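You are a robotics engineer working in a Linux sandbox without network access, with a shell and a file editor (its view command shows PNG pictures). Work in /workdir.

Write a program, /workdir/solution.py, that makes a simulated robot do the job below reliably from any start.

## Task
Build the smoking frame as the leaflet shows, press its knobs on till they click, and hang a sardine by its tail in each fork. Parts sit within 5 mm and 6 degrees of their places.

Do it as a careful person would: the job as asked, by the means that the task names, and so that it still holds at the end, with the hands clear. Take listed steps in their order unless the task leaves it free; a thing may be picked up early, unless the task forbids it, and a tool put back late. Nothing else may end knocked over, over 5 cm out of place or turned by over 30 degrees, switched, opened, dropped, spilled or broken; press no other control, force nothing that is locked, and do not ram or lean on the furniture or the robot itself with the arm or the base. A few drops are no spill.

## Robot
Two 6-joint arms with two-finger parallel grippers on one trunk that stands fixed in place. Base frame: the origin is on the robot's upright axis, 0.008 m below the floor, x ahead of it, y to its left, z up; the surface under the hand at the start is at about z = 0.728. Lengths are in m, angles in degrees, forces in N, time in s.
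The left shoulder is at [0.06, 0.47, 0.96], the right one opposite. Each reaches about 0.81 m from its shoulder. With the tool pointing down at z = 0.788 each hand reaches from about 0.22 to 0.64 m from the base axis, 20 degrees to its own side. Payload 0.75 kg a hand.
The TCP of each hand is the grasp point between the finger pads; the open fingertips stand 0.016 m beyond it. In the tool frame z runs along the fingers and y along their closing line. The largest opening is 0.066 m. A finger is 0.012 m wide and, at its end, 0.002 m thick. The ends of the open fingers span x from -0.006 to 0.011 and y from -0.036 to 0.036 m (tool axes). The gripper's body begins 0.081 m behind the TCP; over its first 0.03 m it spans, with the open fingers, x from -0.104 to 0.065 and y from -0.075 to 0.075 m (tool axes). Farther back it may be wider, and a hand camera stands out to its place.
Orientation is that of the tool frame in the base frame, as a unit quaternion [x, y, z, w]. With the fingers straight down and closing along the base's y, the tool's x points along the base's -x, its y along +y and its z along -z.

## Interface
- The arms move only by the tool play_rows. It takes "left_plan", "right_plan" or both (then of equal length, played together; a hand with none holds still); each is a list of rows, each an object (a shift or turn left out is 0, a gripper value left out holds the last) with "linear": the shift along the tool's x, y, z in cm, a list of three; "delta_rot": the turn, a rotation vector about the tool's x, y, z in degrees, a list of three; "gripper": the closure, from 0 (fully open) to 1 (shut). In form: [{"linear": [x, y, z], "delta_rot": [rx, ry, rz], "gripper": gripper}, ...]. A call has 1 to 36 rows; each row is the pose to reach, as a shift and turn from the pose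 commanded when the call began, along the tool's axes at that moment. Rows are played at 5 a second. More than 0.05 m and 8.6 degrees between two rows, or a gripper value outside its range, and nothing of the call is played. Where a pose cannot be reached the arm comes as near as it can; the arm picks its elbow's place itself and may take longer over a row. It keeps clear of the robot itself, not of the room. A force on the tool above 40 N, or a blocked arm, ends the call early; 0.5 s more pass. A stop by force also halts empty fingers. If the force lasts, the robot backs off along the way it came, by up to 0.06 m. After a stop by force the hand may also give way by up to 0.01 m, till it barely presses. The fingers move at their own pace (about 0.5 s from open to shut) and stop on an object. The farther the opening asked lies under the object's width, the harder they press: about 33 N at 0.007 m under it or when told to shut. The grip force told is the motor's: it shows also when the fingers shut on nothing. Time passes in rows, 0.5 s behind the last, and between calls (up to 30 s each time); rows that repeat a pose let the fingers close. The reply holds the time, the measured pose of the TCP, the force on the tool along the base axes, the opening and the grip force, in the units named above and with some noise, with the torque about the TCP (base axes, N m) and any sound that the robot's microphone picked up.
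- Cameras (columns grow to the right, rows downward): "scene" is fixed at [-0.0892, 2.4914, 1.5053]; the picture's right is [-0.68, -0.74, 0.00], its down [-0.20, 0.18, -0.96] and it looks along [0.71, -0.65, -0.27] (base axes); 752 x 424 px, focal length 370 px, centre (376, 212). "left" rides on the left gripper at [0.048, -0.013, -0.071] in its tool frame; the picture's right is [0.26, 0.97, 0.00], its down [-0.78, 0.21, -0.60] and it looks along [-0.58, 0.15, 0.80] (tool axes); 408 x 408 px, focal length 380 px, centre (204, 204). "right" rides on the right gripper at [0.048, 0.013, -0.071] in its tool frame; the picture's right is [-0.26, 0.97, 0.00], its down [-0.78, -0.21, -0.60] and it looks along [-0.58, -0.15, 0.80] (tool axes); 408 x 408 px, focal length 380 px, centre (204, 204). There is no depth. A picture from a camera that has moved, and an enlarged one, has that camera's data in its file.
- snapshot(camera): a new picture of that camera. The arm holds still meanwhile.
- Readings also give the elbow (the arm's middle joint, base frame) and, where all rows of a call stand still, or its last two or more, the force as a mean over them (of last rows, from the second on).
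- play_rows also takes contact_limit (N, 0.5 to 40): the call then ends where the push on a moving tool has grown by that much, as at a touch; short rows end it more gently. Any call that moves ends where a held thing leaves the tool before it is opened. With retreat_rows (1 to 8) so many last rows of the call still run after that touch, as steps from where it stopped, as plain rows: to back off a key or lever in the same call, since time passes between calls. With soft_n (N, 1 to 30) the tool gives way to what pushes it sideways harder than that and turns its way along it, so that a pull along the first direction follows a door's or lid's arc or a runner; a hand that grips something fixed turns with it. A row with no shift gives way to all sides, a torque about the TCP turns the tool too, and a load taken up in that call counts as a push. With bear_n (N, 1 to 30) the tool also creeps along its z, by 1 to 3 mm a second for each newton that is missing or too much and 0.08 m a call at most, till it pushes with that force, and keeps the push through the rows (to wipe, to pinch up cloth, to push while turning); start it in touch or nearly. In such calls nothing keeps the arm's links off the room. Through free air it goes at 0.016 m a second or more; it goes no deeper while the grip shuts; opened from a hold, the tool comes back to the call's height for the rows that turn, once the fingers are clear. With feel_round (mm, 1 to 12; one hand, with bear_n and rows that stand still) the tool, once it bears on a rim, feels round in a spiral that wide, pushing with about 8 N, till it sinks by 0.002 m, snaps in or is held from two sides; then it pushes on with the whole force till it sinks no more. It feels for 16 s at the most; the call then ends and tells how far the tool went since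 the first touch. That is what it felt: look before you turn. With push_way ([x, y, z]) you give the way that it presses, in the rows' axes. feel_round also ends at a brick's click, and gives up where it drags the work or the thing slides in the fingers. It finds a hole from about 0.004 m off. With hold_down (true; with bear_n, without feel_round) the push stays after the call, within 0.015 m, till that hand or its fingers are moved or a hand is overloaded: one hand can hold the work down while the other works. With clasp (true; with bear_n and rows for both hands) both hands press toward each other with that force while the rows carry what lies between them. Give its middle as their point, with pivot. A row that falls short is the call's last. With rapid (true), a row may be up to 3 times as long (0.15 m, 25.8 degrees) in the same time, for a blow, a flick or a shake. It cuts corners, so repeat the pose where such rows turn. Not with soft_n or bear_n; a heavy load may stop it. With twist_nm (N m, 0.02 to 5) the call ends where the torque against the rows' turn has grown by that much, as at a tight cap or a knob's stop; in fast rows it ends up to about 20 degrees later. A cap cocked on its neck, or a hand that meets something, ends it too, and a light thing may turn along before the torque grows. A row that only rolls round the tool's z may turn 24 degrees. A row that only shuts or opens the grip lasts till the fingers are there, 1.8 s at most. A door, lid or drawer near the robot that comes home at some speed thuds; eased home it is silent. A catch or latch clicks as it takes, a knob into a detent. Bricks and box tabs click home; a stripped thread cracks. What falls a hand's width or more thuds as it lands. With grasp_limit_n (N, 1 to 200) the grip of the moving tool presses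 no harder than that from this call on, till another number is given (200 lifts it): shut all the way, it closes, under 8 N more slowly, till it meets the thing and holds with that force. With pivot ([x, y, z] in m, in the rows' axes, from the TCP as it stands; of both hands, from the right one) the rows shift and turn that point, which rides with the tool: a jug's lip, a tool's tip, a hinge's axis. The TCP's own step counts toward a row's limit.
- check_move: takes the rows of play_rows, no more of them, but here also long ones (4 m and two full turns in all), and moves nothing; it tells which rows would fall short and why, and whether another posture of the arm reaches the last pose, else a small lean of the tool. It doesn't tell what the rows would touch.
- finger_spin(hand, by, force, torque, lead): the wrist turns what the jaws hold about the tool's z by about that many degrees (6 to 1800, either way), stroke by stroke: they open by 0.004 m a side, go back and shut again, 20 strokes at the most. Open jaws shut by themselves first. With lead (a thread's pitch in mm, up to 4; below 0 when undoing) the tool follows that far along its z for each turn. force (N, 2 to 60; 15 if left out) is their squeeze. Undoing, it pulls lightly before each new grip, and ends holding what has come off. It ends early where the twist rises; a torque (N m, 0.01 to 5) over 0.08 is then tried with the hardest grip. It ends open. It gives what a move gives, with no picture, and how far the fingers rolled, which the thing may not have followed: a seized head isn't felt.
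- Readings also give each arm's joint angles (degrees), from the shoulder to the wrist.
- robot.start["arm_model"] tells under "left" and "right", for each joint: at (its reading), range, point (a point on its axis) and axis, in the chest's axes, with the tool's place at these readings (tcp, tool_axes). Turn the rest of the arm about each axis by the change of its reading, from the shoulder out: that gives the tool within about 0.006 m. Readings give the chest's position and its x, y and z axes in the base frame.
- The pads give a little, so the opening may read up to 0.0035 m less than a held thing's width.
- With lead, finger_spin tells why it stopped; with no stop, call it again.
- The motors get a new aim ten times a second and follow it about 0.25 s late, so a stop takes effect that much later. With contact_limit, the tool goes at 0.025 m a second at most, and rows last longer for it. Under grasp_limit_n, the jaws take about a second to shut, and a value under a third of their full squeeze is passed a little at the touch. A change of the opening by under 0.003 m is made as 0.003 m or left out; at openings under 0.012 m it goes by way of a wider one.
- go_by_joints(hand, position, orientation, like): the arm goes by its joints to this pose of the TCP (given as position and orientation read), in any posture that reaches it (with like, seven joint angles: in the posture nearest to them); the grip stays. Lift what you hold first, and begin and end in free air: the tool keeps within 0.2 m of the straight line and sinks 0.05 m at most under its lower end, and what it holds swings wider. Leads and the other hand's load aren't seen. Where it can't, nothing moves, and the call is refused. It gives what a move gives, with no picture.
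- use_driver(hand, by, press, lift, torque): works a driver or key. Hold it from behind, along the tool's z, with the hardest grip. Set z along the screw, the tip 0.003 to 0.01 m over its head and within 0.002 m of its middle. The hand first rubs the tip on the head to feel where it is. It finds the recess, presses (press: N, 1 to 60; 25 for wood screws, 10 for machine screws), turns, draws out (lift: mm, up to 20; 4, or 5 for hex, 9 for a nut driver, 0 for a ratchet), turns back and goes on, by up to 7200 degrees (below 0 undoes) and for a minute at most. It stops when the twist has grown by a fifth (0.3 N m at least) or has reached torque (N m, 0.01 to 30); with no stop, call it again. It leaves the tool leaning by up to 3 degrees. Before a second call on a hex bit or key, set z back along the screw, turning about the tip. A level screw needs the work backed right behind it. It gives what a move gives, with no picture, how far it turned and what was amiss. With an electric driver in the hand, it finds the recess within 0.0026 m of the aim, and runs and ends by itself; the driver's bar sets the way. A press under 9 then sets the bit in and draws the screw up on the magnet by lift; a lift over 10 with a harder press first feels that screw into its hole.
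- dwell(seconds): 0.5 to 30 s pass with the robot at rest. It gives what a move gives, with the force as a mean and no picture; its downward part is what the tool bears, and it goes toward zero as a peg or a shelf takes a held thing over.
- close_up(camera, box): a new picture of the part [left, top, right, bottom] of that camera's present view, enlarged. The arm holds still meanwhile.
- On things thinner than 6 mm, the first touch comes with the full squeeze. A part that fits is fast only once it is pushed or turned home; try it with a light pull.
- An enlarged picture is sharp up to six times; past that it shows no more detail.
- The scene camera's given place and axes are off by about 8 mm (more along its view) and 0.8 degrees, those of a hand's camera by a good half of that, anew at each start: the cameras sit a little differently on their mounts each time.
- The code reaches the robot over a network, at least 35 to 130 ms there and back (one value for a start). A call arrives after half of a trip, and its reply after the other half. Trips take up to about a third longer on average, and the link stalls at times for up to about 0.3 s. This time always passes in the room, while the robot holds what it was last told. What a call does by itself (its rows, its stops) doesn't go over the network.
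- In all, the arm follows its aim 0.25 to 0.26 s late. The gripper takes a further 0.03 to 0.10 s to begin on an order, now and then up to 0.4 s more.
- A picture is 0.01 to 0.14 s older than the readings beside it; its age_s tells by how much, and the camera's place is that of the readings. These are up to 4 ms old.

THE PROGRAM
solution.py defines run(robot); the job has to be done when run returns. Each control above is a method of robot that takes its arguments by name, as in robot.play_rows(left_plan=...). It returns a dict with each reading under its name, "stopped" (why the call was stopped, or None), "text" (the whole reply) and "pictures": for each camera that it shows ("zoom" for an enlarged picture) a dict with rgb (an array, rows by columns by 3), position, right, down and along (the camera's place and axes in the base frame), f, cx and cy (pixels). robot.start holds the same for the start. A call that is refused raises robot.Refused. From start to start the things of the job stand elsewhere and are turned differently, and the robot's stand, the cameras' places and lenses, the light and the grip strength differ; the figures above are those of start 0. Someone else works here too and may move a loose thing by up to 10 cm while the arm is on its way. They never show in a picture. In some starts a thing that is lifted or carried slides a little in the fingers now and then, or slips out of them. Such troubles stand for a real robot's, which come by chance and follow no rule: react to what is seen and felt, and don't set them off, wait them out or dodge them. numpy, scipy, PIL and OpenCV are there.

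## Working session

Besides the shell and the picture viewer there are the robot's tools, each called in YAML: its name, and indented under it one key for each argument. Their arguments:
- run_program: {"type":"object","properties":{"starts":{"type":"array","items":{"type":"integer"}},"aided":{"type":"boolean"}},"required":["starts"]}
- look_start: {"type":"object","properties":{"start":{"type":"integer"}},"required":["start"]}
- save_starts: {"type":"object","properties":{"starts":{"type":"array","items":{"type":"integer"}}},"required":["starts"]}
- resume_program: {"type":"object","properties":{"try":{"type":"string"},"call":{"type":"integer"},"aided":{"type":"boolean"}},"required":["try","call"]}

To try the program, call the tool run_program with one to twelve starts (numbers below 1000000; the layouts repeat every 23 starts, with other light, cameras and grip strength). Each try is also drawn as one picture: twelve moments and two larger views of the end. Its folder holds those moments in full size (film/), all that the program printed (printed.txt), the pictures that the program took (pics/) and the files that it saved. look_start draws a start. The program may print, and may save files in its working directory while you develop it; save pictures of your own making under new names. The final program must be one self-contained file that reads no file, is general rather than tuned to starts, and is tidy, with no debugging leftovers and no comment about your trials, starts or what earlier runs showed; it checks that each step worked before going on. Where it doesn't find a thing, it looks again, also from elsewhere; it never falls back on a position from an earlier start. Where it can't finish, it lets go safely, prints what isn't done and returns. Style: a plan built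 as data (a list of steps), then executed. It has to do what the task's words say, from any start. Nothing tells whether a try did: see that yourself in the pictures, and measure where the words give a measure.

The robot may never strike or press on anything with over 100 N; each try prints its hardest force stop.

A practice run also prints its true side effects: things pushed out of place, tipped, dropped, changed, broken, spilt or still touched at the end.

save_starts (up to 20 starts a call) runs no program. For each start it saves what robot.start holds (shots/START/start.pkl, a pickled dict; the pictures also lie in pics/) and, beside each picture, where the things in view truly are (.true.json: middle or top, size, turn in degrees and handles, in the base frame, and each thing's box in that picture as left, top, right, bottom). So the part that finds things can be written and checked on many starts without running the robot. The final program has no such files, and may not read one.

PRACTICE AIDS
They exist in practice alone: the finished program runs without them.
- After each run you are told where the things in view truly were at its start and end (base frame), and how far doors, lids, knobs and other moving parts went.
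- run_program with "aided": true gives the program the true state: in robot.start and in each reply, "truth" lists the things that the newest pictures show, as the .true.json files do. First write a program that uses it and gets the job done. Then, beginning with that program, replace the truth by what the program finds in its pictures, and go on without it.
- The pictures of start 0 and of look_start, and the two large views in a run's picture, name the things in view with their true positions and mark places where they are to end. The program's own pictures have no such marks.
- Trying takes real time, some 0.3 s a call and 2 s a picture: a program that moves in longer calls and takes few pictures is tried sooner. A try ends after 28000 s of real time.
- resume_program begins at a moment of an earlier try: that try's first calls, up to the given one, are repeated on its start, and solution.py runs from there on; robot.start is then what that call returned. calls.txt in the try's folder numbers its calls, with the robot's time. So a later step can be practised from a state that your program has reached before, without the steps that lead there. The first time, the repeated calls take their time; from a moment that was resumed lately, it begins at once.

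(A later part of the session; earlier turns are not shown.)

```bash
cd /workdir && cat src/a_geom.py src/b_vision.py
```

```text
import collections
import contextlib
import copy
import functools
import itertools
import math
import re

import cv2
import numpy as np
from scipy import linalg, ndimage, optimize
from scipy.spatial import ConvexHull
from scipy.spatial.distance import cdist
from scipy.spatial.transform import Rotation

# ---------------------------------------------------------------------------
# Geometry: poses are 4 x 4 matrices, lengths are metres, angles are radians
# ---------------------------------------------------------------------------

MM = 0.001
DEG = math.pi / 180
EX, EY, EZ = np.eye(3)


def vec(*values):
    return np.array(values, float)


def norm(v):
    return np.linalg.norm(v, axis=-1)


def unit(v):
    v = np.asarray(v, float)
    return v / np.maximum(np.linalg.norm(v, axis=-1, keepdims=True), 1e-12)


def wrap(angle, period=2 * math.pi):
    return (angle + period / 2) % period - period / 2


def rot(vector):
    return cv2.Rodrigues(np.asarray(vector, float))[0]


def rotvec(matrix):
    return Rotation.from_matrix(matrix[:3, :3]).as_rotvec()


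def pose(position=(0, 0, 0), rotation=None):
    T = np.eye(4)
    T[:3, 3] = position
    if rotation is not None:
        T[:3, :3] = rotation
    return T


def flat_pose(x, y, z, yaw):
    return pose((x, y, z), rot(EZ * yaw))


def offset(x=0, y=0, z=0):
    """A shift given in millimetres."""
    return pose(vec(x, y, z) * MM)


def spin(axis, degrees):
    return pose(rotation=rot(axis * degrees * DEG))


def yaw_of(T):
    return math.atan2(T[1, 0], T[0, 0])


def inv(T):
    return pose(-T[:3, :3].T @ T[:3, 3], T[:3, :3].T)


def apply(T, points):
    return np.asarray(points, float) @ T[:3, :3].T + T[:3, 3]


def shifted(T, shift):
    return pose(T[:3, 3] + shift, T[:3, :3])


def turned(T, turn, about):
    R = rot(turn)
    return pose(about + R @ (T[:3, 3] - about), R @ T[:3, :3])


def axes_zy(z, y):
    """The rotation with this z axis whose y axis is nearest to the given one."""
    z = unit(z)
    x = unit(np.cross(y, z))
    return np.column_stack([x, np.cross(z, x), z])


def gap(A, B):
    """Distance and angle between two poses."""
    return norm(A[:3, 3] - B[:3, 3]), norm(rotvec(A[:3, :3].T @ B[:3, :3]))


def between(A, B, t):
    turn = rotvec(A[:3, :3].T @ B[:3, :3])
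    return pose(A[:3, 3] + t * (B[:3, 3] - A[:3, 3]), A[:3, :3] @ rot(t * turn))


def twist(x):
    return pose(x[:3], rot(x[3:6]))


def slopes(function, x, sigma):
    """The change of a function for one sigma of each unknown."""
    base = function(x)
    return np.column_stack([(function(x + d) - base) / 1e-3 for d in np.diag(sigma) * 1e-3])


def filled(postures):
    """The postures with more between them, a degree apart at most."""
    return np.array(postures[:1] + [q for a, b in zip(postures, postures[1:])
                                    for q in np.linspace(a, b, 2 + int(np.abs(b - a).max() / DEG))[1:]])


class Kinematics:
    """A six-joint arm with a spherical wrist, measured from the robot's arm model."""

    JOINTS = [0, 1, 3, 4, 5, 6]

    def __init__(self, model, chest):
        points = np.array(model["point"]) + chest
        self.shoulder, self.stand = points[1], np.eye(3)
        self.sign = math.copysign(1, model["axis"][0][2])
        self.limits = np.array(model["range"])[self.JOINTS] * DEG
        at = np.array(model["at"])[self.JOINTS] * DEG
        upper = rot(-EZ * self.sign * at[0]) @ (points[3] - points[1])
        self.crank = math.atan2(upper[0], upper[2]) - at[1]
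        self.upper, self.fore, self.aside = norm(upper), norm(points[5] - points[3]), 0.0
        self.hand = norm(np.array(model["tcp"]) + chest - points[5])

    def altered(self, shift, lean, links):
        """This arm with its shoulder shifted and leant, and its links changed."""
        arm = copy.copy(self)
        arm.shoulder, arm.stand = self.shoulder + shift, rot((*lean, 0))
        arm.upper, arm.fore, arm.aside = links + (self.upper, self.fore, self.aside)
        return arm

    def chain(self, q):
        """The tool's pose, and a point on and the direction of each joint's axis."""
        s = self.sign
        waist = self.stand @ rot(EZ * s * q[0])
        lean = q[1] + self.crank
        elbow = self.shoulder + waist @ (math.sin(lean) * self.upper, self.aside, math.cos(lean) * self.upper)
        fore = waist @ rot(EY * (q[1] + q[2])) @ rot(EZ * s * q[3])
        wrist = elbow + fore[:, 2] * self.fore
        tool = fore @ rot(EY * q[4]) @ rot(EZ * s * q[5])
        points = np.array([self.shoulder, self.shoulder, elbow, wrist, wrist, wrist])
        axes = np.array([s * waist[:, 2], waist[:, 1], waist[:, 1], s * fore[:, 2], fore[:, 1], s * tool[:, 2]])
        return pose(wrist + tool[:, 2] * self.hand, tool), points, axes

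    def forward(self, q):
        return self.chain(q)[0]

    def jacobian(self, q):
        T, points, axes = self.chain(q)
        return np.hstack([np.cross(axes, T[:3, 3] - points), axes]).T

    def solutions(self, T, margin=4 * DEG):
        """The postures that reach the pose with this margin to every joint's end."""
        w = (T[:3, 3] - T[:3, 2] * self.hand - self.shoulder) @ self.stand
        out = math.sqrt(max(w[0] ** 2 + w[1] ** 2 - self.aside ** 2, 0))
        bend = (out ** 2 + w[2] ** 2 - self.upper ** 2 - self.fore ** 2) / (2 * self.upper * self.fore)
        if abs(bend) > math.cos(10 * DEG + 2 * margin):
            return []
        bend = math.acos(bend)
        waist = math.atan2(w[1], w[0]) - math.atan2(self.aside, out)
        lean = math.atan2(out, w[2]) - math.atan2(self.fore * math.sin(bend), self.upper + self.fore * math.cos(bend))
        R = (self.stand @ rot(EZ * waist) @ rot(EY * (lean + bend))).T @ T[:3, :3]
        found = []
        for flip in (1, -1):
            q = vec(self.sign * waist, lean - self.crank, bend + self.crank,
                    self.sign * math.atan2(flip * R[1, 2], flip * R[0, 2]),
                    flip * math.acos(min(1.0, max(-1.0, R[2, 2]))),
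                    self.sign * math.atan2(flip * R[2, 1], -flip * R[2, 0]))
            if self.slack(q) >= margin:
                found.append(q)
        return found

    def nearest(self, T, like, margin=4 * DEG):
        return min(self.solutions(T, margin), key=lambda q: np.abs(q - like).sum(), default=None)

    def slack(self, q):
        return min((q - self.limits[:, 0]).min(), (self.limits[:, 1] - q).min())


# ---------------------------------------------------------------------------
# Vision: shapes are fitted to the edges in pictures
# ---------------------------------------------------------------------------

class Shape:
    """A rigid thing as sharp edges, round bodies and convex solids; built in millimetres."""

    def __init__(self):
        self.edges = np.zeros((0, 6))
        self.rounds = np.zeros((0, 13))
        self.solids = []

    def path(self, corners, closed=False):
        corners = np.array(corners, float)
        for a, b in zip(corners, np.roll(corners, -1, 0) if closed else corners[1:]):
            n = max(1, round(norm(b - a)))
            step = np.tile((b - a) / n, (n, 1))
            middles = a + step * (np.arange(n)[:, None] + 0.5)
            self.edges = np.vstack([self.edges, np.hstack([middles, step]) * MM])

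    def solid(self, corners):
        corners = np.array(corners, float).reshape(-1, 3) * MM
        hull = ConvexHull(corners)
        self.solids.append((corners[hull.vertices], np.unique(hull.equations.round(6), axis=0)))

    def box(self, low, high):
        self.solid(list(itertools.product(*zip(low, high))))

    @staticmethod
    def circle(centre, radius, axis=EZ, count=48):
        R = axes_zy(axis, EY if abs(unit(axis)[1]) < 0.9 else EX)
        t = np.arange(count)[:, None] * 2 * math.pi / count
        return np.asarray(centre, float) + radius * (np.cos(t) * R[:, 0] + np.sin(t) * R[:, 1])

    def ring(self, centre, radius, axis=EZ):
        self.path(self.circle(centre, radius, axis), closed=True)

    def cone(self, a, b, radius_a, radius_b, flat=1.0):
        """A round body from a to b; flat squeezes it along z."""
        a, b = vec(*a), vec(*b)
        R = axes_zy(b - a, EY if abs(unit(b - a)[1]) < 0.9 else EX)
        u, v = R[:, 0] * flat, R[:, 1]
        n = max(1, round(norm(b - a)))
        t = (np.arange(n)[:, None] + 0.5) / n
        r = radius_a + t * (radius_b - radius_a)
        rows = np.hstack([a + t * (b - a), r * u, r * v, np.tile((b - a) / n, (n, 1))]) * MM
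        self.rounds = np.vstack([self.rounds, np.hstack([rows, (radius_b - radius_a) / n / r])])
        t = np.arange(10)[:, None] * math.pi / 5
        rim = np.cos(t) * u + np.sin(t) * v
        self.solid([a + radius_a * rim, b + radius_b * rim])

    def turned(self, profile, rings, at=(0, 0)):
        """A body turned about z from its radii and heights; rings names the corners that show as edges."""
        for (radius_a, a), (radius_b, b) in zip(profile, profile[1:]):
            if a != b:
                self.cone((*at, a), (*at, b), radius_a, radius_b)
        for k in rings:
            self.ring((*at, profile[k][1]), profile[k][0])

    def add(self, other, T):
        """Take in another shape that stands in this pose."""
        def moved(rows):
            ways = rows[:, 3:].reshape(-1, rows.shape[1] // 3 - 1, 3) @ T[:3, :3].T
            return np.hstack([apply(T, rows[:, :3]), *ways.swapaxes(0, 1)])
        self.edges = np.vstack([self.edges, moved(other.edges)])
        self.rounds = np.vstack([self.rounds, np.hstack([moved(other.rounds[:, :12]), other.rounds[:, 12:]])])
        self.solids += [(apply(T, corners), planes @ inv(T)) for corners, planes in other.solids]

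    def outline(self, eye):
        """Points and steps along all edges and silhouettes, as seen from the eye."""
        c, u, v, step, growth = np.split(self.rounds, [3, 6, 9, 12], axis=1)
        a, b, w = (((eye - c) * d).sum(1) / (d * d).sum(1) for d in (u, v, step))
        cosine = (1 + growth[:, 0] * w) / np.maximum(np.hypot(a, b), 1e-9)
        parts = [self.edges]
        for side in (1, -1):
            t = (np.arctan2(b, a) + side * np.arccos(np.clip(cosine, -1, 1)))[:, None]
            out = np.cos(t) * u + np.sin(t) * v
            parts.append(np.hstack([c + out, step + growth * out])[np.abs(cosine) < 0.97])
        rows = np.vstack(parts)
        return rows[:, :3], rows[:, 3:]

    def hides(self, eye, points, margin=-0.2 * MM):
        """Which of the points the solids, grown by the margin, hide from the eye."""
        hidden, rays = np.zeros(len(points), bool), unit(points - eye)
        for corners, planes in self.solids:
            toward = unit(corners.mean(0) - eye)
            if (rays @ toward).max() < (unit(corners - eye) @ toward).min() - 0.002:
                continue
            start = planes[:, :3] @ eye + planes[:, 3] - margin
            rate = (points - eye) @ planes[:, :3].T + 1e-12
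            t = -start / rate
            enter = np.where(rate < 0, t, 0).max(1)
            leave = np.where(rate > 0, t, 1).min(1)
            hidden |= np.maximum(enter, 0) < np.minimum(leave, 1)
        return hidden


def edge_filter(angle):
    """The slope across an edge whose normal has this angle, smoothed along the edge."""
    v, u = np.mgrid[-5:6, -5:6]
    across, along = u * math.cos(angle) + v * math.sin(angle), v * math.cos(angle) - u * math.sin(angle)
    kernel = across * np.exp(-0.5 * ((across / 0.7) ** 2 + (along / 2.0) ** 2))
    return (kernel / (kernel * across).sum()).astype(np.float32)


EDGE_FILTERS = [edge_filter(k * math.pi / 12) for k in range(12)]


class Picture:
    """A picture with its lens, its camera's estimated pose and what stands in the way in it."""

    def __init__(self, data, camera):
        self.rgb = np.asarray(data["rgb"])
        self.f = data["f"]
        self.centre = vec(data["cx"], data["cy"]) - 0.5
        self.size = vec(*self.rgb.shape[1::-1])
        self.camera, self.wobble = camera, 0.11 * DEG
        self.screens, self.opening = [], None
        self.smooth = cv2.GaussianBlur(self.rgb.astype(np.float32), (0, 0), 0.7)

    def pixels(self, points):
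        """Where points given in the camera's frame show."""
        return points[..., :2] / np.maximum(points[..., 2:], 1e-4) * self.f + self.centre

    def project(self, points):
        return self.pixels(apply(inv(self.camera), points))

    def rays(self, pixels):
        flat = (np.asarray(pixels, float) - self.centre) / self.f
        return np.concatenate([flat, np.ones_like(flat[..., :1])], -1) @ self.camera[:3, :3].T

    def on_plane(self, pixels, z):
        rays = self.rays(pixels)
        return self.camera[:3, 3] + rays * (z - self.camera[2, 3]) / rays[..., 2:]

    def inside(self, pixels, border=3):
        return np.all((pixels >= border) & (pixels <= self.size - 1 - border), axis=-1)

    def sample(self, pixels, image=None):
        image = self.smooth if image is None else image
        grid = pixels.astype(np.float32).reshape(len(pixels), -1, 2)
        values = cv2.remap(image, grid, None, cv2.INTER_LINEAR, borderMode=cv2.BORDER_REPLICATE)
        return values.reshape(pixels.shape[:-1] + image.shape[2:])

    def open_view(self):
        """1 where neither the fingers nor anything else known stands before the camera."""
        mask = np.ones(self.rgb.shape[:2], np.float32)
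        for shape, T, _ in self.screens:
            for corners, _ in shape.solids:
                seen = apply(T, corners)
                if seen[:, 2].max() > 0.01:
                    pixels = self.pixels(np.maximum(seen, (-9, -9, 0.005)))
                    cv2.fillConvexPoly(mask, cv2.convexHull(pixels.round().astype(np.int32)), 0)
        return cv2.erode(mask, np.ones((11, 11)))

    def shows(self, points):
        """Which points, given in the camera's frame, lie in the open part of the view."""
        if self.opening is None:
            self.opening = self.open_view()
        pixels = self.pixels(points)
        return self.inside(pixels) & (points[..., 2] > 0.03) & (self.sample(pixels, self.opening) > 0.99)

    def swing(self, point, shift):
        """The turn about the camera that moves a point in its frame by so many pixels."""
        return rot(np.cross(unit(point), unit(point / point[2] + np.r_[shift, 0] / self.f)))

    def faint(self):
        """The slope of the faintest edge that stands out of this picture's grain."""
        slope = norm(cv2.filter2D(self.smooth, -1, EDGE_FILTERS[0]))
        return max(2.0, 4.0 * np.median(slope[self.smooth.max(2) > np.percentile(self.smooth.max(2), 50) - 1]))

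    def ridges(self):
        """For twelve directions of a normal, how clearly an edge runs through each pixel (0 to 255)."""
        slope = [norm(cv2.filter2D(self.smooth, -1, kernel)) for kernel in EDGE_FILTERS]
        ridges = []
        for k, here in enumerate(slope):
            u, v = math.cos(k * math.pi / 12), math.sin(k * math.pi / 12)
            beside = [cv2.warpAffine(here, np.array([[1, 0, s * u], [0, 1, s * v]]), here.shape[::-1]) for s in (1, -1)]
            clear = np.maximum(here - 1.5 * slope[k - 6], 0) * (here >= np.maximum(*beside))
            ridges.append(255 * clear ** 2 / (clear ** 2 + self.faint ** 2))
        return np.array(ridges, np.uint8)

    def edge_maps(self, blur):
        """The ridges, spread over so many pixels (0 to 1)."""
        disc = cv2.getStructuringElement(cv2.MORPH_ELLIPSE, (2 * blur + 1,) * 2)
        return np.array([cv2.GaussianBlur(cv2.dilate(r, disc), (0, 0), 0.6 * blur) for r in self.ridges], np.float32) / 255


class Sighting:
    """A shape in a picture; place(x) is its pose in the camera's frame for the unknowns x."""

    def __init__(self, picture, shape, place, others=()):
        self.picture, self.shape, self.place = picture, shape, place
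        self.screens = picture.screens + [(other, inv(picture.camera) @ T, 0.6 * MM) for other, T in others]

    def pick(self, x, spacing=3.0):
        """Choose evenly spaced visible points of the outline."""
        picture, T = self.picture, self.place(x)
        points, steps = self.shape.outline(inv(T)[:3, 3])
        seen = apply(T, points)
        at = picture.pixels(seen)
        along = picture.pixels(apply(T, points + steps)) - at
        length = norm(along) * (picture.inside(at) & (seen[:, 2] > 0.02))
        spacing = max(spacing, length.sum() / 900)
        keep = np.flatnonzero(np.diff(np.floor(np.cumsum(length) / spacing), prepend=0) > 0)
        for shape, S, margin in [(self.shape, T, -0.2 * MM)] + self.screens:
            if len(keep):
                keep = keep[~shape.hides(inv(S)[:3, 3], apply(inv(S), seen[keep]), margin)]
        self.points, self.at, self.along = points[keep], at[keep], unit(along[keep])
        self.normal = self.along[:, ::-1] * (1, -1)

    def measure(self, x, reach):
        """Find the edges that cross the outline's normals within reach pixels."""
        self.pick(x)
        if not len(self.points):
            self.offsets = self.strength = np.zeros((0, 1))
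            return
        s = np.arange(-reach - 1, reach + 1.1, 0.5)
        grid = (self.at[:, None, None] + s[None, :, None, None] * self.normal[:, None, None]
                + vec(-2.6, -1.3, 0, 1.3, 2.6)[None, None, :, None] * self.along[:, None, None])
        colours = self.picture.sample(grid)
        profile = colours.mean(2)
        slope = norm(profile[:, 2:] - profile[:, :-2])
        sideways = norm(colours[:, 2:-2, 3:].mean(2) - colours[:, 2:-2, :2].mean(2)) / 4
        before, here, after = slope[:, :-2], slope[:, 1:-1], slope[:, 2:]
        clear = np.maximum(here - sideways, 0) * ((here >= before) & (here > after))
        strength = clear ** 2 / (clear ** 2 + (1.3 * self.picture.faint) ** 2)
        offsets = s[2:-2] + 0.25 * np.clip((after - before) / (2 * here - before - after + 1e-6), -1, 1)
        best = np.argsort(-strength, axis=1)[:, :6]
        self.offsets = np.take_along_axis(offsets, best, 1)
        self.strength = np.take_along_axis(strength, best, 1)

    def directions(self):
        """Which of the twelve edge maps belongs to each point."""
        return np.round(np.arctan2(self.normal[:, 1], self.normal[:, 0]) * 12 / math.pi).astype(int) % 12

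    def travel(self, x):
        """How far each point has moved along its normal since it was picked."""
        return ((self.picture.pixels(apply(self.place(x), self.points)) - self.at) * self.normal).sum(1)

    def support(self, x, width=1.0):
        """For each point, how well an edge of the picture agrees with it (0 to 1)."""
        miss = self.offsets - self.travel(x)[:, None]
        return (self.strength * np.exp(-0.5 * (miss / width) ** 2)).max(1)


def slide(sightings, x, reach, blur=2):
    """The shift in pixels that best lays the outlines of one picture on its edges, and its score."""
    maps = sightings[0].picture.edge_maps(blur)
    height, width = maps.shape[1:]
    total, count = np.zeros((2 * reach + 1,) * 2, np.float32), 0
    for s in sightings:
        s.pick(x, 2.0 + blur)
        bins = s.directions()
        for (u, v), k in zip(np.round(s.at).astype(int) - reach, bins):
            patch = maps[k, max(v, 0):min(v + len(total), height), max(u, 0):min(u + len(total), width)]
            total[max(-v, 0):max(-v, 0) + patch.shape[0], max(-u, 0):max(-u, 0) + patch.shape[1]] += patch
        count += len(bins)
    v, u = np.unravel_index(total.argmax(), total.shape)
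    return vec(u - reach, v - reach), total.max() / max(count, 1)


def refine(sightings, x, sigma, widths=(4, 2.5, 1.5, 1.0, 0.7)):
    """Pull the outlines onto the nearest edges; the unknowns are expected within sigma of zero."""
    x, sigma = np.array(x, float), np.asarray(sigma, float)
    for width in widths:
        for s in sightings:
            s.measure(x, int(2.5 * width + 2))
        rates = [slopes(s.travel, x, sigma) for s in sightings]
        for _ in range(4):
            H, g = np.eye(len(x)), -x / sigma
            for s, J in zip(sightings, rates):
                miss = s.offsets - s.travel(x)[:, None]
                odds = s.strength * np.exp(-0.5 * (miss / width) ** 2)
                share = odds / (odds.sum(1, keepdims=True) + 0.15) * 0.3 / width ** 2
                H += J.T @ (J * share.sum(1)[:, None])
                g += J.T @ (share * miss).sum(1)
            x = x + np.linalg.solve(H, g) * sigma
    return x, H / np.outer(sigma, sigma)


class Fit:
    """Where pictures show a shape that is expected within sigma (mm, degrees, in a frame) of a guess.

    The unknowns are a twist in that frame and a slight turn of the camera at each of its stands.
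    """

    def __init__(self, shape, pictures, guess, frame, sigma, others=()):
        self.frame, self.local, self.wobble = frame, inv(frame) @ guess, pictures[0].wobble
        self.sigma = np.maximum(sigma, 0.01) * np.repeat((MM, DEG), 3)
        first = [next(k for k, other in enumerate(pictures) if max(gap(other.camera, p.camera)) < 0.003) for p in pictures]
        self.stands = dict(zip(pictures, np.unique(first, return_inverse=True)[1]))
        self.sightings = [Sighting(p, shape, functools.partial(self.place, p, inv(p.camera)), others) for p in pictures]
        self.x = np.zeros(6 + 2 * len(set(first)))
        self.search()
        self.x, _ = refine(self.sightings, self.x, np.r_[self.sigma, np.full(len(self.x) - 6, self.wobble)], (2.0, 1.3, 0.9))
        self.pose = frame @ twist(self.x) @ self.local
        agreed = [s.support(self.x, 1.5) for s in self.sightings]
        self.scores = [a.sum() / (len(a) + 10) for a in agreed]
        self.score = self.weakest(np.concatenate(agreed))

    def weakest(self, agreed):
        """The share of agreeing points among those that fix the shape along its worst direction."""
        across = np.vstack([unit(np.cross(s.picture.rays(s.at), s.picture.rays(s.at + s.along))) for s in self.sightings])
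        shares = linalg.eigvalsh(across.T * agreed @ across + 2.4 * np.eye(3), across.T @ across + 3 * np.eye(3))
        return min(shares[0], agreed.sum() / (len(agreed) + 15))

    def turn(self, picture, x):
        k = 6 + 2 * self.stands[picture]
        return pose(rotation=rot((x[k], x[k + 1], 0)))

    def place(self, picture, to_camera, x):
        return self.turn(picture, x) @ to_camera @ self.frame @ twist(x) @ self.local

    def anchor(self, known):
        """Move the pictures' cameras so that the shape shows in its known pose; other things are then measured against it."""
        for picture in self.stands:
            picture.camera = known @ inv(self.pose) @ picture.camera @ inv(self.turn(picture, self.x))
            picture.wobble = 0.01 * DEG

    def search(self, count=2500):
        """Sample twists from coarse to fine for the one that lays the outlines best on the edges."""
        rng, sigma = np.random.default_rng(0), self.sigma
        views, stiffness = [], np.zeros((6, 6))
        for s in self.sightings:
            s.pick(self.x)
            use = np.arange(0, len(s.points), 1 + len(s.points) // 160)
            if len(use) > 3:
                points = apply(self.local, s.points[use])
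                views.append((s.picture, inv(s.picture.camera) @ self.frame, points, s.directions()[use]))
                J = slopes(lambda x: apply(twist(x), points).ravel(), np.zeros(6), sigma)
                stiffness += J.T @ J / len(points) / len(self.sightings)

        if not views:
            return

        def agreement(picture, edges, seen, directions):
            u, v = np.moveaxis(np.clip(picture.pixels(seen) + 0.5, 0, picture.size - 1).astype(int), -1, 0)
            return edges[directions, v, u].sum(1)

        samples = rng.normal(size=(2 * count, 6)) * rng.uniform(0.2, 1.8, (2 * count, 1))
        coarsest = np.clip(0.22 * math.sqrt(np.linalg.eigvalsh(stiffness)[-1]), 0.8 * MM, 4 * MM)
        for blur in np.geomspace(coarsest, 0.5 * MM, 3):
            maps = [p.edge_maps(max(1, round(blur * p.f / apply(T, points)[:, 2].mean()))) for p, T, points, _ in views]
            stray = np.linalg.cholesky(np.linalg.inv(stiffness / blur ** 2 + 4 * np.eye(6)))
            for _ in range(3):
                turns = Rotation.from_rotvec(samples[:, 3:] * sigma[3:]).as_matrix()
                scores = -0.5 * (samples ** 2).sum(1)
                for (p, T, points, directions), edges in zip(views, maps):
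                    seen = points @ (T[:3, :3] @ turns).transpose(0, 2, 1) + apply(T, samples[:, :3] * sigma[:3])[:, None]
                    scores += agreement(p, edges, seen, directions)
                elite = samples[np.argsort(-scores)[:count // 25]]
                steps = rng.normal(size=(count, 6)) * np.where(rng.random((count, 6)) < 0.12, 4, 0.6)
                samples = np.vstack([elite, np.repeat(elite, 25, 0) + steps @ stray.T])
        self.x[:6] = samples[0] * sigma
        wobbles = np.array(list(itertools.product(np.linspace(-3, 3, 25), repeat=2)))
        turns = Rotation.from_rotvec(np.pad(wobbles, ((0, 0), (0, 1))) * self.wobble).as_matrix()
        for stand in set(self.stands.values()):
            scores = -1.5 * (wobbles ** 2).sum(1)
            for (p, T, points, directions), edges in zip(views, maps):
                if self.stands[p] == stand:
                    scores += agreement(p, edges, apply(T @ twist(self.x), points) @ turns.transpose(0, 2, 1), directions)
            self.x[6 + 2 * stand:8 + 2 * stand] = wobbles[scores.argmax()] * self.wobble
```

```bash
cd /workdir && cat src/c_parts.py src/d_arm.py
```

```text
# ---------------------------------------------------------------------------
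# The kinds of things and the ways to grip them, in millimetres
# ---------------------------------------------------------------------------

SOCKET_X, SOCKET_Y, SOCKET_TOP, PLATE_TOP = 190.0, 32.0, 36.6, 7.0
SEAT_X, SEAT_Y = 86.0, -10.5
POST_LENGTH, COLLAR, BAR_HEIGHT, KNOB_HEIGHT, TROUGH_HEIGHT = 235.0, 210.0, 8.0, 31.0, 24.0
FORKS = (-145, -87, -29, 29, 87, 145)
NECK = 63.4
GIRTH = [(-93.5, 2), (-88, 6.7), (-78, 11.3), (-62, 15.1), (-44, 17.3), (-26, 17.7), (-8, 17.1),
         (12, 14.8), (32, 10.9), (48, 7.2), (NECK, 3.4)]
SPINS = [spin(EZ, a) for a in range(0, 360, 20)]
FLANKS = [np.eye(4), spin(EX, 180)]
CORNERS = ((1, 1), (-1, 1), (-1, -1), (1, -1))


def rounded(half_x, half_y, radius, z):
    return [(x * (half_x - radius) + radius * math.cos(a), y * (half_y - radius) + radius * math.sin(a), z)
            for k, (x, y) in enumerate(CORNERS) for a in (k + np.linspace(0, 1, 5)) * math.pi / 2]


def base_shape():
    """Origin under the plate's middle; x runs along it and the sockets stand on the +y side."""
    s = Shape()
    s.box((-209.4, -54.4, 0), (209.4, 54.4, PLATE_TOP))
    s.path([(x * 209.4, y * 54.4, PLATE_TOP) for x, y in CORNERS], closed=True)
    for side in (1, -1):
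        s.turned([(11, PLATE_TOP), (11, SOCKET_TOP), (7.4, SOCKET_TOP)], range(3), at=(side * SOCKET_X, SOCKET_Y))
        rim = [[(side * SEAT_X + x * half_x, SEAT_Y + y * half_y, PLATE_TOP + rise) for x, y in CORNERS]
               for half_x, half_y, rise in ((82, 29.2, 0), (83.8, 30.8, 6), (83.8, 30.8, 0))]
        for loop in rim:
            s.path(loop, closed=True)
        for k in range(4):
            s.solid([loop[j] for loop in rim for j in (k - 1, k)])
    return s


def post_shape():
    """Origin under the foot; z runs up to the pin."""
    s = Shape()
    s.turned([(4.9, 0), (6, 1.7), (6, COLLAR - 4), (10, COLLAR - 4), (10, COLLAR), (4, COLLAR),
              (4, POST_LENGTH - 4.4), (1.6, POST_LENGTH)], rings=(0, 3, 4, 7))
    return s


def knob_shape():
    """Origin under the hole; z runs up to the head."""
    s = Shape()
    s.turned([(12, 0), (12, 18), (14, 21), (14, 27), (10, KNOB_HEIGHT)], rings=(0, 2, 3, 4))
    return s


def trough_shape():
    """Origin under its middle; x runs along it."""
    s = Shape()
    s.path(rounded(80, 27, 6, TROUGH_HEIGHT), closed=True)
    s.path(rounded(78.8, 25.8, 5, TROUGH_HEIGHT), closed=True)
    s.solid(rounded(80, 27, 6, TROUGH_HEIGHT)[::2] + rounded(78, 25, 6, 0)[::2])
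    return s


def bar_shape():
    """Origin under the middle of the line through the eyes; the forks point to -y."""
    s = Shape()
    s.box((-181, -8, 0), (181, 8, BAR_HEIGHT))
    for y, z in itertools.product((-8, 8), (0, BAR_HEIGHT)):
        s.path([(-181, y, z), (181, y, z)])
    for x in (-SOCKET_X, SOCKET_X):
        s.turned([(4.4, 0), (12, 0), (12, BAR_HEIGHT), (4.4, BAR_HEIGHT)], range(4), at=(x, 0))
    for x, side in itertools.product(FORKS, (1, -1)):
        s.cone((x + side * 7.4, -8, 4.5), (x + side * 7.4, -44, 8.3), 1.8, 1.8)
        s.cone((x + side * 7.4, -44, 8.3), (x + side * 12.8, -55, 9.6), 1.8, 1.8)
    return s


def sardine_shape():
    """Origin in its middle; x runs to the tail and z through its flanks."""
    s = Shape()
    for (a, radius_a), (b, radius_b) in zip(GIRTH, GIRTH[1:]):
        s.cone((a, 0, 0), (b, 0, 0), radius_a, radius_b, flat=0.53)
    s.path([(NECK, 3.4, 0), (93.5, 17.3, 0), (80, 0, 0), (93.5, -17.3, 0), (NECK, -3.4, 0)])
    for side in (1, -1):
        s.solid([(x, side * y, z) for x, y in ((NECK, -3.4), (NECK, 3.4), (93.5, 17.3), (80, 0)) for z in (-0.1, 0.1)])
    return s


def slab_shape(half_x, half_y, height):
    s = Shape()
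    s.path([(x * half_x, y * half_y, height) for x, y in CORNERS], closed=True)
    return s


def finger_shape(side):
    """One finger in the tool's frame, with the gripper shut."""
    s = Shape()
    tip = np.array([(8.2, 1.5, 16), (8.2, 0, 16), (-1.9, 0, 16), (-1.9, 1.5, 16)]) * (1, side, 1)
    waist = np.array([(17.5, 24, -33), (17.5, 5, -33), (-19.8, 5, -33), (-19.8, 24, -33)]) * (1, side, 1)
    root = np.array([(x, y, z) for x in (29, -30) for y in (7.5, 28) for z in (-50, -66)]) * (1, side, 1)
    s.solid([tip, waist])
    s.solid(np.vstack([waist, root]))
    s.path([(tip[0] + waist[0]) / 2, tip[0], tip[1], tip[2], waist[2]])
    return s


def hand_shape():
    """The gripper without its fingers, in the tool's frame."""
    s = Shape()
    for low, high in (((-33, -76, -118), (30, 76, -81)), ((-22, -62, -81), (20, 62, -62)),
                      ((-104, -26, -150), (-55, 26, -84)), ((25, -28, -100), (66, 28, -66)),
                      ((-58, -40, -230), (40, 40, -118))):
        s.box(low, high)
    return s


Grip = collections.namedtuple("Grip", "tool width opening cost")


def grips(point, way, across, width, depth, leans, room=10, cost=0.0):
    """Grips on a point from a way that leans about the closing line; the tips pass it by depth."""
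    return [Grip(pose(vec(*point) * MM, axes_zy(rot(across * lean * DEG) @ way, across * flip))
                 @ pose(vec(-2.5, 0, depth - 16) * MM),
                 width * MM, min(width + 2 * room, 66) * MM, cost + (lean / 45) ** 2)
            for lean in leans for flip in (1, -1)]


def both_ways(*values):
    return sorted({sign * value for value in values for sign in (1, -1)})


def post_grips():
    return [grip for T in SPINS for z, cost in ((120, 0), (145, 1), (90, 1.5))
            for grip in grips((0, 0, z), -T[:3, 0], T[:3, 1], 12, 7, both_ways(0, 15, 30, 42), room=7, cost=cost)]


def knob_grips():
    return [grip for T in SPINS[:9] for z, leans in ((24, (0, 15, 30, 40, 50, 70, 90)), (19, (125,)))
            for grip in grips((0, 0, z), -EZ, T[:3, 1], 28, 10, both_ways(*leans), room=8)]


def trough_grips():
    return [grip for x in both_ways(0, 20, 40)
            for grip in grips((x, 0, 18), -EZ, EY, 54, 6, both_ways(0, 15, 30, 40, 48), cost=(x / 20) ** 2)]


def bar_grips():
    """Across the bar's middle, or across the two prongs of a fork next to it."""
    found = grips((0, 0, 4), -EZ, EY, 16, 5, both_ways(0, 15, 30, 40), room=7)
    for x, (y, z) in itertools.product(FORKS[2:4], ((-19, 5.6), (-33, 7.1))):
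        found += grips((x, y, z), -EZ, EX, 18.4, 6, both_ways(0, 15, 30, 42, 54), room=6, cost=(y / 20) ** 2)
    return found


def sardine_grips():
    return [grip for way in (EZ, -EZ) for x, cost in ((-20, 0), (-35, 0.5), (0, 1))
            for grip in grips((x, 0, 0), way, EY, 2 * np.interp(x, *zip(*GIRTH)), 5.5,
                              both_ways(0, 10, 20, 30, 42, 52), room=7, cost=cost)]


def base_handles():
    """A socket, or the rim of a seat."""
    return ([grip for x, T in itertools.product(both_ways(SOCKET_X), SPINS[:9])
             for grip in grips((x, SOCKET_Y, 27), -EZ, T[:3, 1], 22, 8, both_ways(0, 20, 35, 50))]
            + [grip for x, y in itertools.product(both_ways(40, 80, 120, 150), both_ways(30.3))
               for grip in grips((x, SEAT_Y + y, 14), -EZ, EY, 1, 3, both_ways(30, 48), cost=2)])


def post_handles():
    """Just above the socket."""
    return [grip for T in SPINS for grip in grips((0, 0, 50), -T[:3, 0], T[:3, 1], 12, 7, (-30, -42), room=8)]


def trough_handles():
    """Across an end, or by an end's wall."""
    return [grip for side in (1, -1) for grip in grips((side * 68, 0, 18), -EZ, EY, 54, 6, both_ways(30, 42, 52))
            + grips((side * 79.4, 0, 21), -EZ, EX, 1.2, 6, both_ways(20, 32, 42))]


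def sardine_handles():
    """Behind its back or belly with both open fingers, as with a rake."""
    return [grip._replace(tool=turn @ offset(-20, side * (32 + lean / 4 + abs(skew) / 1.7), -3) @ spin(EZ, skew) @ grip.tool)
            for turn, side, skew, lean in itertools.product(FLANKS, (1, -1), both_ways(0, 15, 30, 45), (15, 25, 35, 45))
            for grip in grips((0, 0, 0), -EZ, EX, 0, 0, [side * lean], room=30, cost=(skew / 20) ** 2)]


def beads(a, b, radius):
    """Balls along a line."""
    return [(*p, radius) for p in np.linspace(a, b, 2 + int(norm(vec(*a) - b) / max(1.5 * radius, 12)))]


class Kind:
    """Boxes cover a thing as an obstacle and balls as a load; squeeze is the grip it bears (N).

    Rests are the poses in which it lies on a flat top, and sway is how far it may be turned out of
    them (degrees). Turns leave it as it was. Handles are grips by which it is slid over the table.
    """

    def __init__(self, name, shape, boxes, balls=(), grips=(), squeeze=200,
                 rests=(np.eye(4),), sway=(0.5, 0.5, 3), turns=(np.eye(4),), handles=()):
        self.name, self.shape, self.boxes, self.grips, self.squeeze = name, shape, boxes, grips, squeeze
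        self.rests, self.sway, self.turns, self.handles = rests, sway, turns, handles
        self.balls = np.array(balls, float).reshape(-1, 4) * MM


BASE = Kind("base", base_shape(),
            [((-210, -55, 0), (210, 55, PLATE_TOP))]
            + [((x - 11, SOCKET_Y - 11, 0), (x + 11, SOCKET_Y + 11, SOCKET_TOP)) for x in both_ways(SOCKET_X)],
            [(x, y, PLATE_TOP, 0) for x in (-210, 210) for y in (-55, 55)] + [(0, 0, PLATE_TOP, 0)]
            + [(x, SOCKET_Y, SOCKET_TOP - 11, 11) for x in both_ways(SOCKET_X)], handles=base_handles())
POST = Kind("post", post_shape(),
            [((-6, -6, 0), (6, 6, POST_LENGTH)), ((-10, -10, COLLAR - 4), (10, 10, COLLAR))],
            beads((0, 0, 6), (0, 0, POST_LENGTH - 6), 6) + [(0, 0, COLLAR - 2, 10)], post_grips(),
            rests=[offset(-POST_LENGTH / 2, 0, 8) @ spin(EY, 90)], sway=(2, 2, 0), turns=SPINS, handles=post_handles())
TROUGH = Kind("trough", trough_shape(), [((-80, -27, 0), (80, 27, TROUGH_HEIGHT))],
              beads((-69, -16, 12), (69, -16, 12), 13) + beads((-69, 16, 12), (69, 16, 12), 13), trough_grips(),
              sway=(2, 1, 3), turns=SPINS[::9], handles=trough_handles())
BAR = Kind("fork bar", bar_shape(),
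           [((-202, -12, 0), (202, 12, BAR_HEIGHT))] + [((x - 14, -56, 2), (x + 14, 0, 11)) for x in FORKS],
           beads((-194, 0, 5), (194, 0, 5), 8) + [(x + d, -50, 8, 6) for x in FORKS for d in (-10, 10)], bar_grips(),
           sway=(5, 1, 2))
KNOB = Kind("knob", knob_shape(), [((-14, -14, 0), (14, 14, KNOB_HEIGHT))],
            [(0, 0, 12, 14), (0, 0, 20, 15)], knob_grips(),
            rests=[np.eye(4), offset(-15, 0, 12) @ spin(EY, 84.6), offset(z=KNOB_HEIGHT) @ spin(EY, 180)],
            sway=(3, 1, 0), turns=SPINS)
SARDINE = Kind("sardine", sardine_shape(),
               [((-94, -18, -9), (20, 18, 9)), ((20, -14, -7), (70, 14, 7)), ((70, -18, -2), (94, 18, 2))],
               [(x, y, 0, 9) for x in range(-60, 21, 20) for y in (-8, 8)] + [(-82, 0, 0, 9), (40, 0, 0, 8)]
               + [(NECK, 0, 0, 4), (91, -15, 0, 3), (91, 15, 0, 3)], sardine_grips(), squeeze=6.5,
               rests=[offset(z=9.4)], sway=(16, 4, 3), turns=FLANKS, handles=sardine_handles())
CRADLE = Kind("cradle", slab_shape(80, 22, 4),
              [((-80, -22, 0), (80, 22, 4))] + [((x - 8, -15, 0), (x + 8, 15, 18)) for x in (-66, 66)],
              beads((-76, 0, 2), (76, 0, 2), 2))
REST = Kind("bar rest", Shape(), [((-124, -8, 0), (124, 8, 5))] + [((x - 9, -18, 0), (x + 9, 18, 14)) for x in (-115, 115)])
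BOARD = Kind("board", slab_shape(102.5, 97.5, 10), [((-103, -98, 0), (103, 98, 10))],
             [(x, y, 5, 5) for x in both_ways(0, 45, 90) for y in both_ways(0, 43, 86)])
LEAFLET = Kind("leaflet", Shape(), [((-215, -100, 0), (215, 100, 270))])

HAND = hand_shape()
FINGERS = {side: finger_shape(side) for side in (1, -1)}
FINGER_INSIDE = [(6.8, 0.3, 14.5), (-1, 0, 14.5), (3, 0, 14.5), (-4.5, 1.2, 4), (-10, 2.7, -11), (10, 4.5, 6), (13, 11.5, -9)]
FINGER_OUTSIDE = [(7.5, -1, 18), (-2.8, -1, 17), (3, -1, 17.5), (-7.8, 0.5, 4), (-13.3, 2, -11), (12, 7.5, 6), (15, 14.5, -9)]


class Thing:
    def __init__(self, kind, where):
        self.kind, self.pose = kind, where
        self.grip, self.members = None, [self]

    def blocks(self):
        return [block(self.pose, low, high) for low, high in self.kind.boxes]

    def balls(self, where=None):
        balls = self.kind.balls
        return np.column_stack([apply(self.pose if where is None else where, balls[:, :3]), balls[:, 3]])

    def load(self):
        return self.balls(inv(self.grip.tool))

    def around(self, x, y, z, radius):
        """Points that span a ball about one of the thing's points, in millimetres."""
        return self.point(x, y, z) + np.vstack([np.eye(3), -np.eye(3)]) * radius * MM

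    def extent(self, margin=15):
        """Points that span the whole thing."""
        corners = np.array(self.kind.boxes, float).reshape(-1, 3)
        return apply(self.pose, np.array(list(itertools.product(*zip(corners.min(0) - margin, corners.max(0) + margin)))) * MM)

    def covers(self, point):
        """Whether a point lies over the thing's first box."""
        low, high = vec(*self.kind.boxes[0])[:, :2] * MM
        local = apply(inv(self.pose), point)[:2]
        return np.all((low < local) & (local < high))

    def point(self, x, y, z):
        return apply(self.pose, vec(x, y, z) * MM)

    @property
    def middle(self):
        return self.balls()[:, :3].mean(0)


# ---------------------------------------------------------------------------
# One arm: its readings, its calibration and moves that allow for soft joints
# ---------------------------------------------------------------------------

class Trouble(Exception):
    """A step did not work; it may be tried again."""


class Stopped(Trouble):
    """A move ended early."""


class Lost(Trouble):
    """A thing is not where it was expected."""

    def __init__(self, thing):
        super().__init__(f"the {thing.kind.name} is not to be seen where it was expected")
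        self.thing = thing


class Arm:
    """Poses and postures here are true ones; only the rows sent are in the motors' terms."""

    OPEN = 0.066
    STIFFNESS = vec(43, 265, 227, 78, 37, 10)   # of each joint, N m a radian
    # The arm's unknown errors, each with the size to be expected of it.
    DOUBT = np.r_[
        [4 * MM] * 3, [0.5 * DEG] * 3,        # 0: the camera's shift and turn on its mount
        vec(2, 1.5, 1.5, 4, 3, 4) * DEG,      # 6: the joints' offsets
        vec(0.05, 0.05, 0.2, 0.2) * DEG,      # 12: how the four loaded joints give under a torque
        [4 * MM] * 3, [0.4 * DEG] * 2,        # 16: the shoulder's shift and lean
        [1 * MM] * 3]                         # 21: the links' lengths and sideways offset

    def __init__(self, robot, side):
        start = robot.start
        model = start["arm_model"][side]
        self.robot, self.side = robot, side
        self.kin = self.nominal = Kinematics(model, vec(*start["chest position"]))
        self.motors = np.array(model["at"])[Kinematics.JOINTS] * DEG
        self.stated_mount = inv(self.nominal.forward(self.motors)) @ self.stated_camera(start["pictures"][side])
        self.errors = np.zeros(len(self.DOUBT))
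< truncated 14 characters >ead(start)
        self.band_shift = np.zeros((2, 6))
        self.aim = self.motors + self.band(self.motors).mean(0)
        self.command = self.nominal.forward(self.aim)
        self.command_known = False
        self.held, self.bound_for, self.way_out = None, [], []
        self.lens = self.develop(start["pictures"][side])

    @staticmethod
    def stated_camera(data):
        u, _, v = np.linalg.svd(np.column_stack([data["right"], data["down"], data["along"]]))
        return pose(data["position"], u @ v)

    def read(self, reply):
        """Take the readings over; the tool's pose sharpens the rounded joint angles."""
        q = np.array(reply[self.side + "_joint angles"])[Kinematics.JOINTS] * DEG
        T, J = self.nominal.forward(q), self.nominal.jacobian(q)
        turn = rotvec(Rotation.from_quat(reply[self.side + "_orientation"]).as_matrix() @ T[:3, :3].T)
        miss = np.r_[reply[self.side + "_position"] - T[:3, 3], turn, np.zeros(6)]
        weight = 1 / np.r_[[0.12 * MM] * 3, [0.07 * DEG] * 3, [0.03 * DEG] * 6]
        self.motors = q + np.linalg.lstsq(np.vstack([J, np.eye(6)]) * weight[:, None], miss * weight, rcond=None)[0]
        self.width = reply[self.side + "_width"]
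        self.force = vec(*reply[self.side + "_wrist_force"])
        self.heard = reply["text"]

    def weight(self, q):
        """The torque of the arm's own weight about each joint."""
        T, points, axes = self.nominal.chain(q)
        torque = np.zeros(6)
        for mass, centre, joints in ((0.8, (points[1] + points[2]) / 2, 2), (0.75, (points[2] + points[3]) / 2, 3),
                                     (0.8, apply(T, (-0.01, 0, -0.11)), 6)):
            lever = centre - points[:joints]
            torque[:joints] += 9.81 * mass * (lever[:, 0] * axes[:joints, 1] - lever[:, 1] * axes[:joints, 0])
        return torque

    def band(self, q):
        """How far each joint's aim has to be from it to move it down and up, against weight and friction."""
        torque = self.weight(q)
        sag = torque * vec(0, 0.16, 0.17, 0.7, 0.38, 0)
        friction = np.abs(torque) * 0.07 + vec(0.29, 0.21, 0.22, 0.1, 0.08, 0.27)
        return np.array([-sag - friction, -sag + friction]) * DEG + self.band_shift

    def feel_band(self, before, aims):
        """Shift the bands by how far the joints fell short of where these aims should have dragged them."""
        low, high = self.band(self.motors)
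        expected = before
        for aim in aims:
            expected = np.clip(expected, aim - high, aim - low)
        short = np.clip(expected - self.motors, -0.6 * DEG, 0.6 * DEG)
        upward = aims[-1] - self.motors > (low + high) / 2
        self.band_shift += short * np.where([~upward, upward], 0.3, 0.2)
        middle = self.band_shift.mean(0)
        self.band_shift = middle + np.clip(self.band_shift - middle, -0.1 * (high - low), 0.1 * (high - low))

    def misreading(self, motors, errors):
        return errors[6:12] + np.r_[0, errors[12:16], 0] * self.weight(motors)

    def steady(self, q):
        """Whether the arm's weight takes up the play of its shoulder."""
        return self.weight(q)[1] > 2.0

    def body(self, errors):
        return self.nominal.altered(errors[16:19], errors[19:21], errors[21:24])

    def learn(self, errors):
        self.errors, self.kin = errors, self.body(errors)

    def mount(self, errors=None):
        errors = self.errors if errors is None else errors
        return pose(self.stated_mount[:3, 3] + errors[:3], rot(errors[3:6]) @ self.stated_mount[:3, :3])

    def camera(self, motors, errors):
        return self.body(errors).forward(motors + self.misreading(motors, errors)) @ self.mount(errors)

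    @property
    def q(self):
        return self.motors + self.misreading(self.motors, self.errors)

    @property
    def tool(self):
        return self.kin.forward(self.q)

    # -- pictures

    def finger_place(self, side, width, errors=None):
        return inv(self.mount(errors)) @ pose((0, side * width / 2, 0))

    def develop(self, data):
        """The picture, whose stated place also tells the joint angles more finely than the readings."""
        picture = Picture(data, None)
        finer = self.nominal.nearest(self.stated_camera(data) @ inv(self.stated_mount), self.motors, -4 * DEG)
        if finer is not None and np.abs(finer - self.motors).max() < 3 * DEG:
            self.motors = finer
        picture.arm, picture.motors, picture.width = self, self.motors, self.width
        return self.register(picture)

    def register(self, picture):
        """Give a picture its camera's pose and the fingers' places by the present calibration."""
        picture.camera, picture.opening = self.camera(picture.motors, self.errors), None
        picture.screens = [(FINGERS[side], self.finger_place(side, picture.width), 1.2 * MM) for side in FINGERS]
        return picture

    def snapshot(self):
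        return self.develop(self.robot.snapshot(camera=self.side)["pictures"][self.side])

    def close_up(self, points, border=6):
        """An enlarged picture of the part of the view in which the points show."""
        pixels = self.lens.pixels(apply(inv(self.tool @ self.mount()), points))
        low, high = pixels.min(0) - border, pixels.max(0) + border
        full = self.lens.size.min()
        side = max((high - low).max(), full / 6)
        if side > 0.8 * full:
            return self.snapshot()
        corner = np.clip((low + high - side) / 2, 0, self.lens.size - side).astype(int)
        box = corner.tolist() + (corner + int(side)).tolist()
        return self.develop(self.robot.close_up(camera=self.side, box=box)["pictures"]["zoom"])

    # -- moves

    def send(self, aims, grip=None, free=True, **options):
        """Play the motors' aims as rows, in free air or not; returns why they were stopped, if they were."""
        before = self.motors
        for first in range(0, len(aims), 36):
            part = aims[first:first + 36]
            poses = [self.nominal.forward(aim) for aim in part]
            rows = []
            for T in poses:
                step = inv(self.command) @ T
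                rows.append({"linear": (step[:3, 3] * 100).tolist(), "delta_rot": (rotvec(step) / DEG).tolist()})
                if grip is not None:
                    rows[-1]["gripper"] = float(np.clip(1 - grip / self.OPEN, 0, 1))
            try:
                reply = self.robot.play_rows(**{self.side + "_plan": rows}, **options)
            except self.robot.Refused as refusal:
                raise Trouble(f"a move was refused: {refusal}") from refusal
            self.read(reply)
            stopped = reply["stopped"] or ("out of reach" if "out of reach" in self.heard else None)
            self.track([self.aim] + part, stopped)
            if stopped:
                return stopped
        if free:
            self.feel_band(before, aims)
        return None

    def track(self, aims, stopped):
        """Keep count of the commanded pose, from which the next rows are measured."""
        measured = self.nominal.forward(self.motors)
        self.aim = aims[-1]
        if stopped and "row's line" in stopped:
            line = [a + t * (b - a) for a, b in zip(aims, aims[1:]) for t in np.linspace(0, 1, 8)]
            self.aim = min(line, key=lambda aim: gap(self.nominal.forward(aim), measured)[0])
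        elif stopped or gap(self.nominal.forward(self.aim), measured)[0] > 0.06:
            self.aim = self.motors
        self.command = self.nominal.forward(self.aim)
        self.command_known = self.command_known and self.aim is aims[-1]

    def by_joints(self, aim):
        """In free air, command an aim absolutely; this also gets through the straight wrist."""
        T = self.nominal.forward(aim)
        try:
            reply = self.robot.go_by_joints(
                hand=self.side, position=T[:3, 3].tolist(), like=np.insert(aim / DEG, 2, 0).tolist(),
                orientation=Rotation.from_matrix(T[:3, :3]).as_quat().tolist())
        except self.robot.Refused:
            return self.send(list(np.linspace(self.aim, aim, 8)[1:]))
        self.read(reply)
        self.command_known = True
        self.track([self.aim, aim], reply["stopped"])
        return reply["stopped"]

    def go(self, postures, grip=None):
        """Go through postures in free air."""
        pace = (0.025, 5 * DEG) if self.held else ()
        for bent, run in itertools.groupby(filled([self.q] + postures), lambda q: abs(q[4]) > 12 * DEG):
            run = list(run)
            for leg in [run] if bent else np.array_split(run, 1 + len(run) // 20):
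                stopped = self.follow(leg, *pace, grip=grip) if bent else self.by_joints(self.aim_for(leg[-1]))
                if stopped:
                    raise Stopped(stopped)
        if np.abs(self.q - postures[-1]).max() > 8 * DEG:
            raise Stopped("the arm came to another posture")
        if not self.command_known:
            self.by_joints(self.aim)

    def aim_for(self, q, lead=0):
        """The aim that brings the arm to a posture, with each joint moving down (-1), up (1) or neither."""
        motors = q - self.misreading(q - self.misreading(q, self.errors), self.errors)
        low, high = self.band(motors)
        return motors + low + (high - low) * (1 + lead) / 2

    def lead(self):
        low, high = self.band(self.motors)
        return np.clip(2 * (self.aim - self.motors - low) / (high - low) - 1, -1, 1)

    def follow(self, postures, step=0.035, turn=7 * DEG, grip=None, **options):
        """Go through the postures, easing in and out, with sag and friction allowed for."""
        dense = filled([self.q] + list(postures))
        poses = [self.kin.forward(q) for q in dense]
        rows = np.cumsum([0] + [max(vec(*gap(a, b)) / (step, turn)) + 1e-9 for a, b in zip(poses, poses[1:])])
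        count = math.ceil(rows[-1]) + 2
        pace = np.minimum(1, np.minimum(np.arange(count) + 1, count - np.arange(count)) / 3)
        marks = np.r_[0, np.cumsum(pace)] / pace.sum() * rows[-1]
        path = np.column_stack([np.interp(marks, rows, dense[:, j]) for j in range(6)])
        lead, aims = self.lead(), []
        for before, q in zip(path, path[1:]):
            lead = np.clip(lead + np.clip((q - before) / (0.06 * DEG), -1.2, 1.2), -1, 1)
            aims.append(self.aim_for(q, lead))
        return self.send(aims + aims[-1:] * 2, grip, **options)

    def straight(self, poses, like=None):
        """The postures along straight lines through the poses, or None where they jump or end."""
        q = self.q if like is None else like
        postures = []
        for A, B in zip([self.kin.forward(q)] + list(poses), poses):
            count = math.ceil(max(vec(*gap(A, B)) / (0.008, 3 * DEG)) + 1e-6)
            for k in range(count):
                following = self.kin.nearest(between(A, B, (k + 1) / count), q, DEG)
                if following is None or np.abs(following - q).max() > 25 * DEG:
                    return None
                q = following
                postures.append(q)
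        return postures

    def line(self, *poses, step=0.008, turn=3 * DEG, grip=None, free=True):
        postures = self.straight(poses)
        if postures is None:
            raise Trouble("a straight move is out of reach")
        stopped = self.follow(postures, step, turn, grip, free=free)
        if stopped:
            raise Stopped(stopped)

    def settle(self, goal, slack=(1, 1, 2), twist_slack=(1, 1, 1), point=(0, 0, 0), frame=np.eye(3), tries=7):
        """Nudge single joints till the tool's point is at its goal within slack (mm, degrees)."""
        scale = 1 / np.r_[vec(*slack) * MM, vec(*twist_slack) * DEG]
        to_frame = np.kron(np.eye(2), frame.T) * scale[:, None]
        scatter = vec(0.06, 0.1, 0.14, 0.15, 0.17, 0.14) * DEG
        for attempt in range(tries + 1):
            tool, J = self.tool, self.kin.jacobian(self.q)
            J[:3] += np.cross(J[3:].T, tool[:3, :3] @ point).T
            J = to_frame @ J
            miss = to_frame @ np.r_[apply(goal, point) - apply(tool, point), rotvec(goal[:3, :3] @ tool[:3, :3].T)]
            if np.abs(miss).max() <= 1 or attempt == tries:
                break
            choices = []
            for used in map(np.array, list(itertools.product((0, 1), repeat=6))[1:]):
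                move = np.linalg.solve((J * used).T @ (J * used) + np.eye(6) / (4 * DEG) ** 2, (J * used).T @ miss)
                choices.append((np.sum((J @ move - miss) ** 2) + np.sum((J * scatter * used) ** 2), move))
            move = min(choices, key=lambda choice: choice[0])[1]
            move = move / max(1, np.abs(move).max() / (2 * DEG))
            lead = np.where(np.abs(move) > 0.02 * DEG, np.sign(move), np.clip(self.lead(), -0.4, 0.4))
            stopped = self.send([self.aim_for(self.q + move, lead)] * 3)
            if stopped:
                raise Stopped(stopped)
        return np.abs(miss).max()

    def bear(self, force, rest):
        """From the aim at rest, lean on what the tool touches with this force, and ease off again."""
        strain = self.kin.jacobian(self.q)[:3].T @ force / self.STIFFNESS
        self.send([rest + share * strain for share in (0.2, 0.4, 0.6, 0.75, 0.9, 1, 1, 1)], free=False)
        heard = self.heard
        print('   bear', force, self.force, self.tool[:3, 3], self.width)  # DEBUG
        self.send(list(np.linspace(self.aim, rest, 5)) + [rest], free=False)
        print('   rest', self.force, self.tool[:3, 3])  # DEBUG
        return heard + self.heard

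    def haul(self, poses):
        """Draw something along these poses, pulling as much harder as it drags, and ease off at the end."""
        strain = np.zeros(6)
        for T in poses + poses[-1:] * 2:
            q = self.kin.nearest(T, self.q, DEG)
            if q is None or self.send(list(np.linspace(self.aim, self.aim_for(q) + strain, 6)[[1, 2, 3, 4, 5, 5]]), free=False):
                break
            strain += 0.8 * (q - self.q)
            strain /= max(1, norm(strain * self.STIFFNESS) / 8)
            print('   haul', ((T - self.tool)[:3, 3] / MM).round(1), (strain * self.STIFFNESS).round(2), self.force, self.width)  # DEBUG
        self.send(list(np.linspace(self.aim, self.aim_for(self.q), 10)[1:]), free=False)

    def withdraw(self):
        """Go back into free air by the way that was noted for it."""
        way, self.way_out = self.way_out, []
        if way:
            self.line(*way, free=False)

    def holds(self):
        return 0.5 * self.held.grip.width < self.width < self.held.grip.width + 3 * MM

    def check_hold(self):
        if not self.holds():
            raise Trouble(f"the {self.held.kind.name} is not in the {self.side} hand")

    def open(self, width=OPEN):
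        self.send([self.aim] * 4, width, free=False)

    def shut(self, force=200):
        self.send([self.aim] * 6, 0.0, free=False, grasp_limit_n=force)
```

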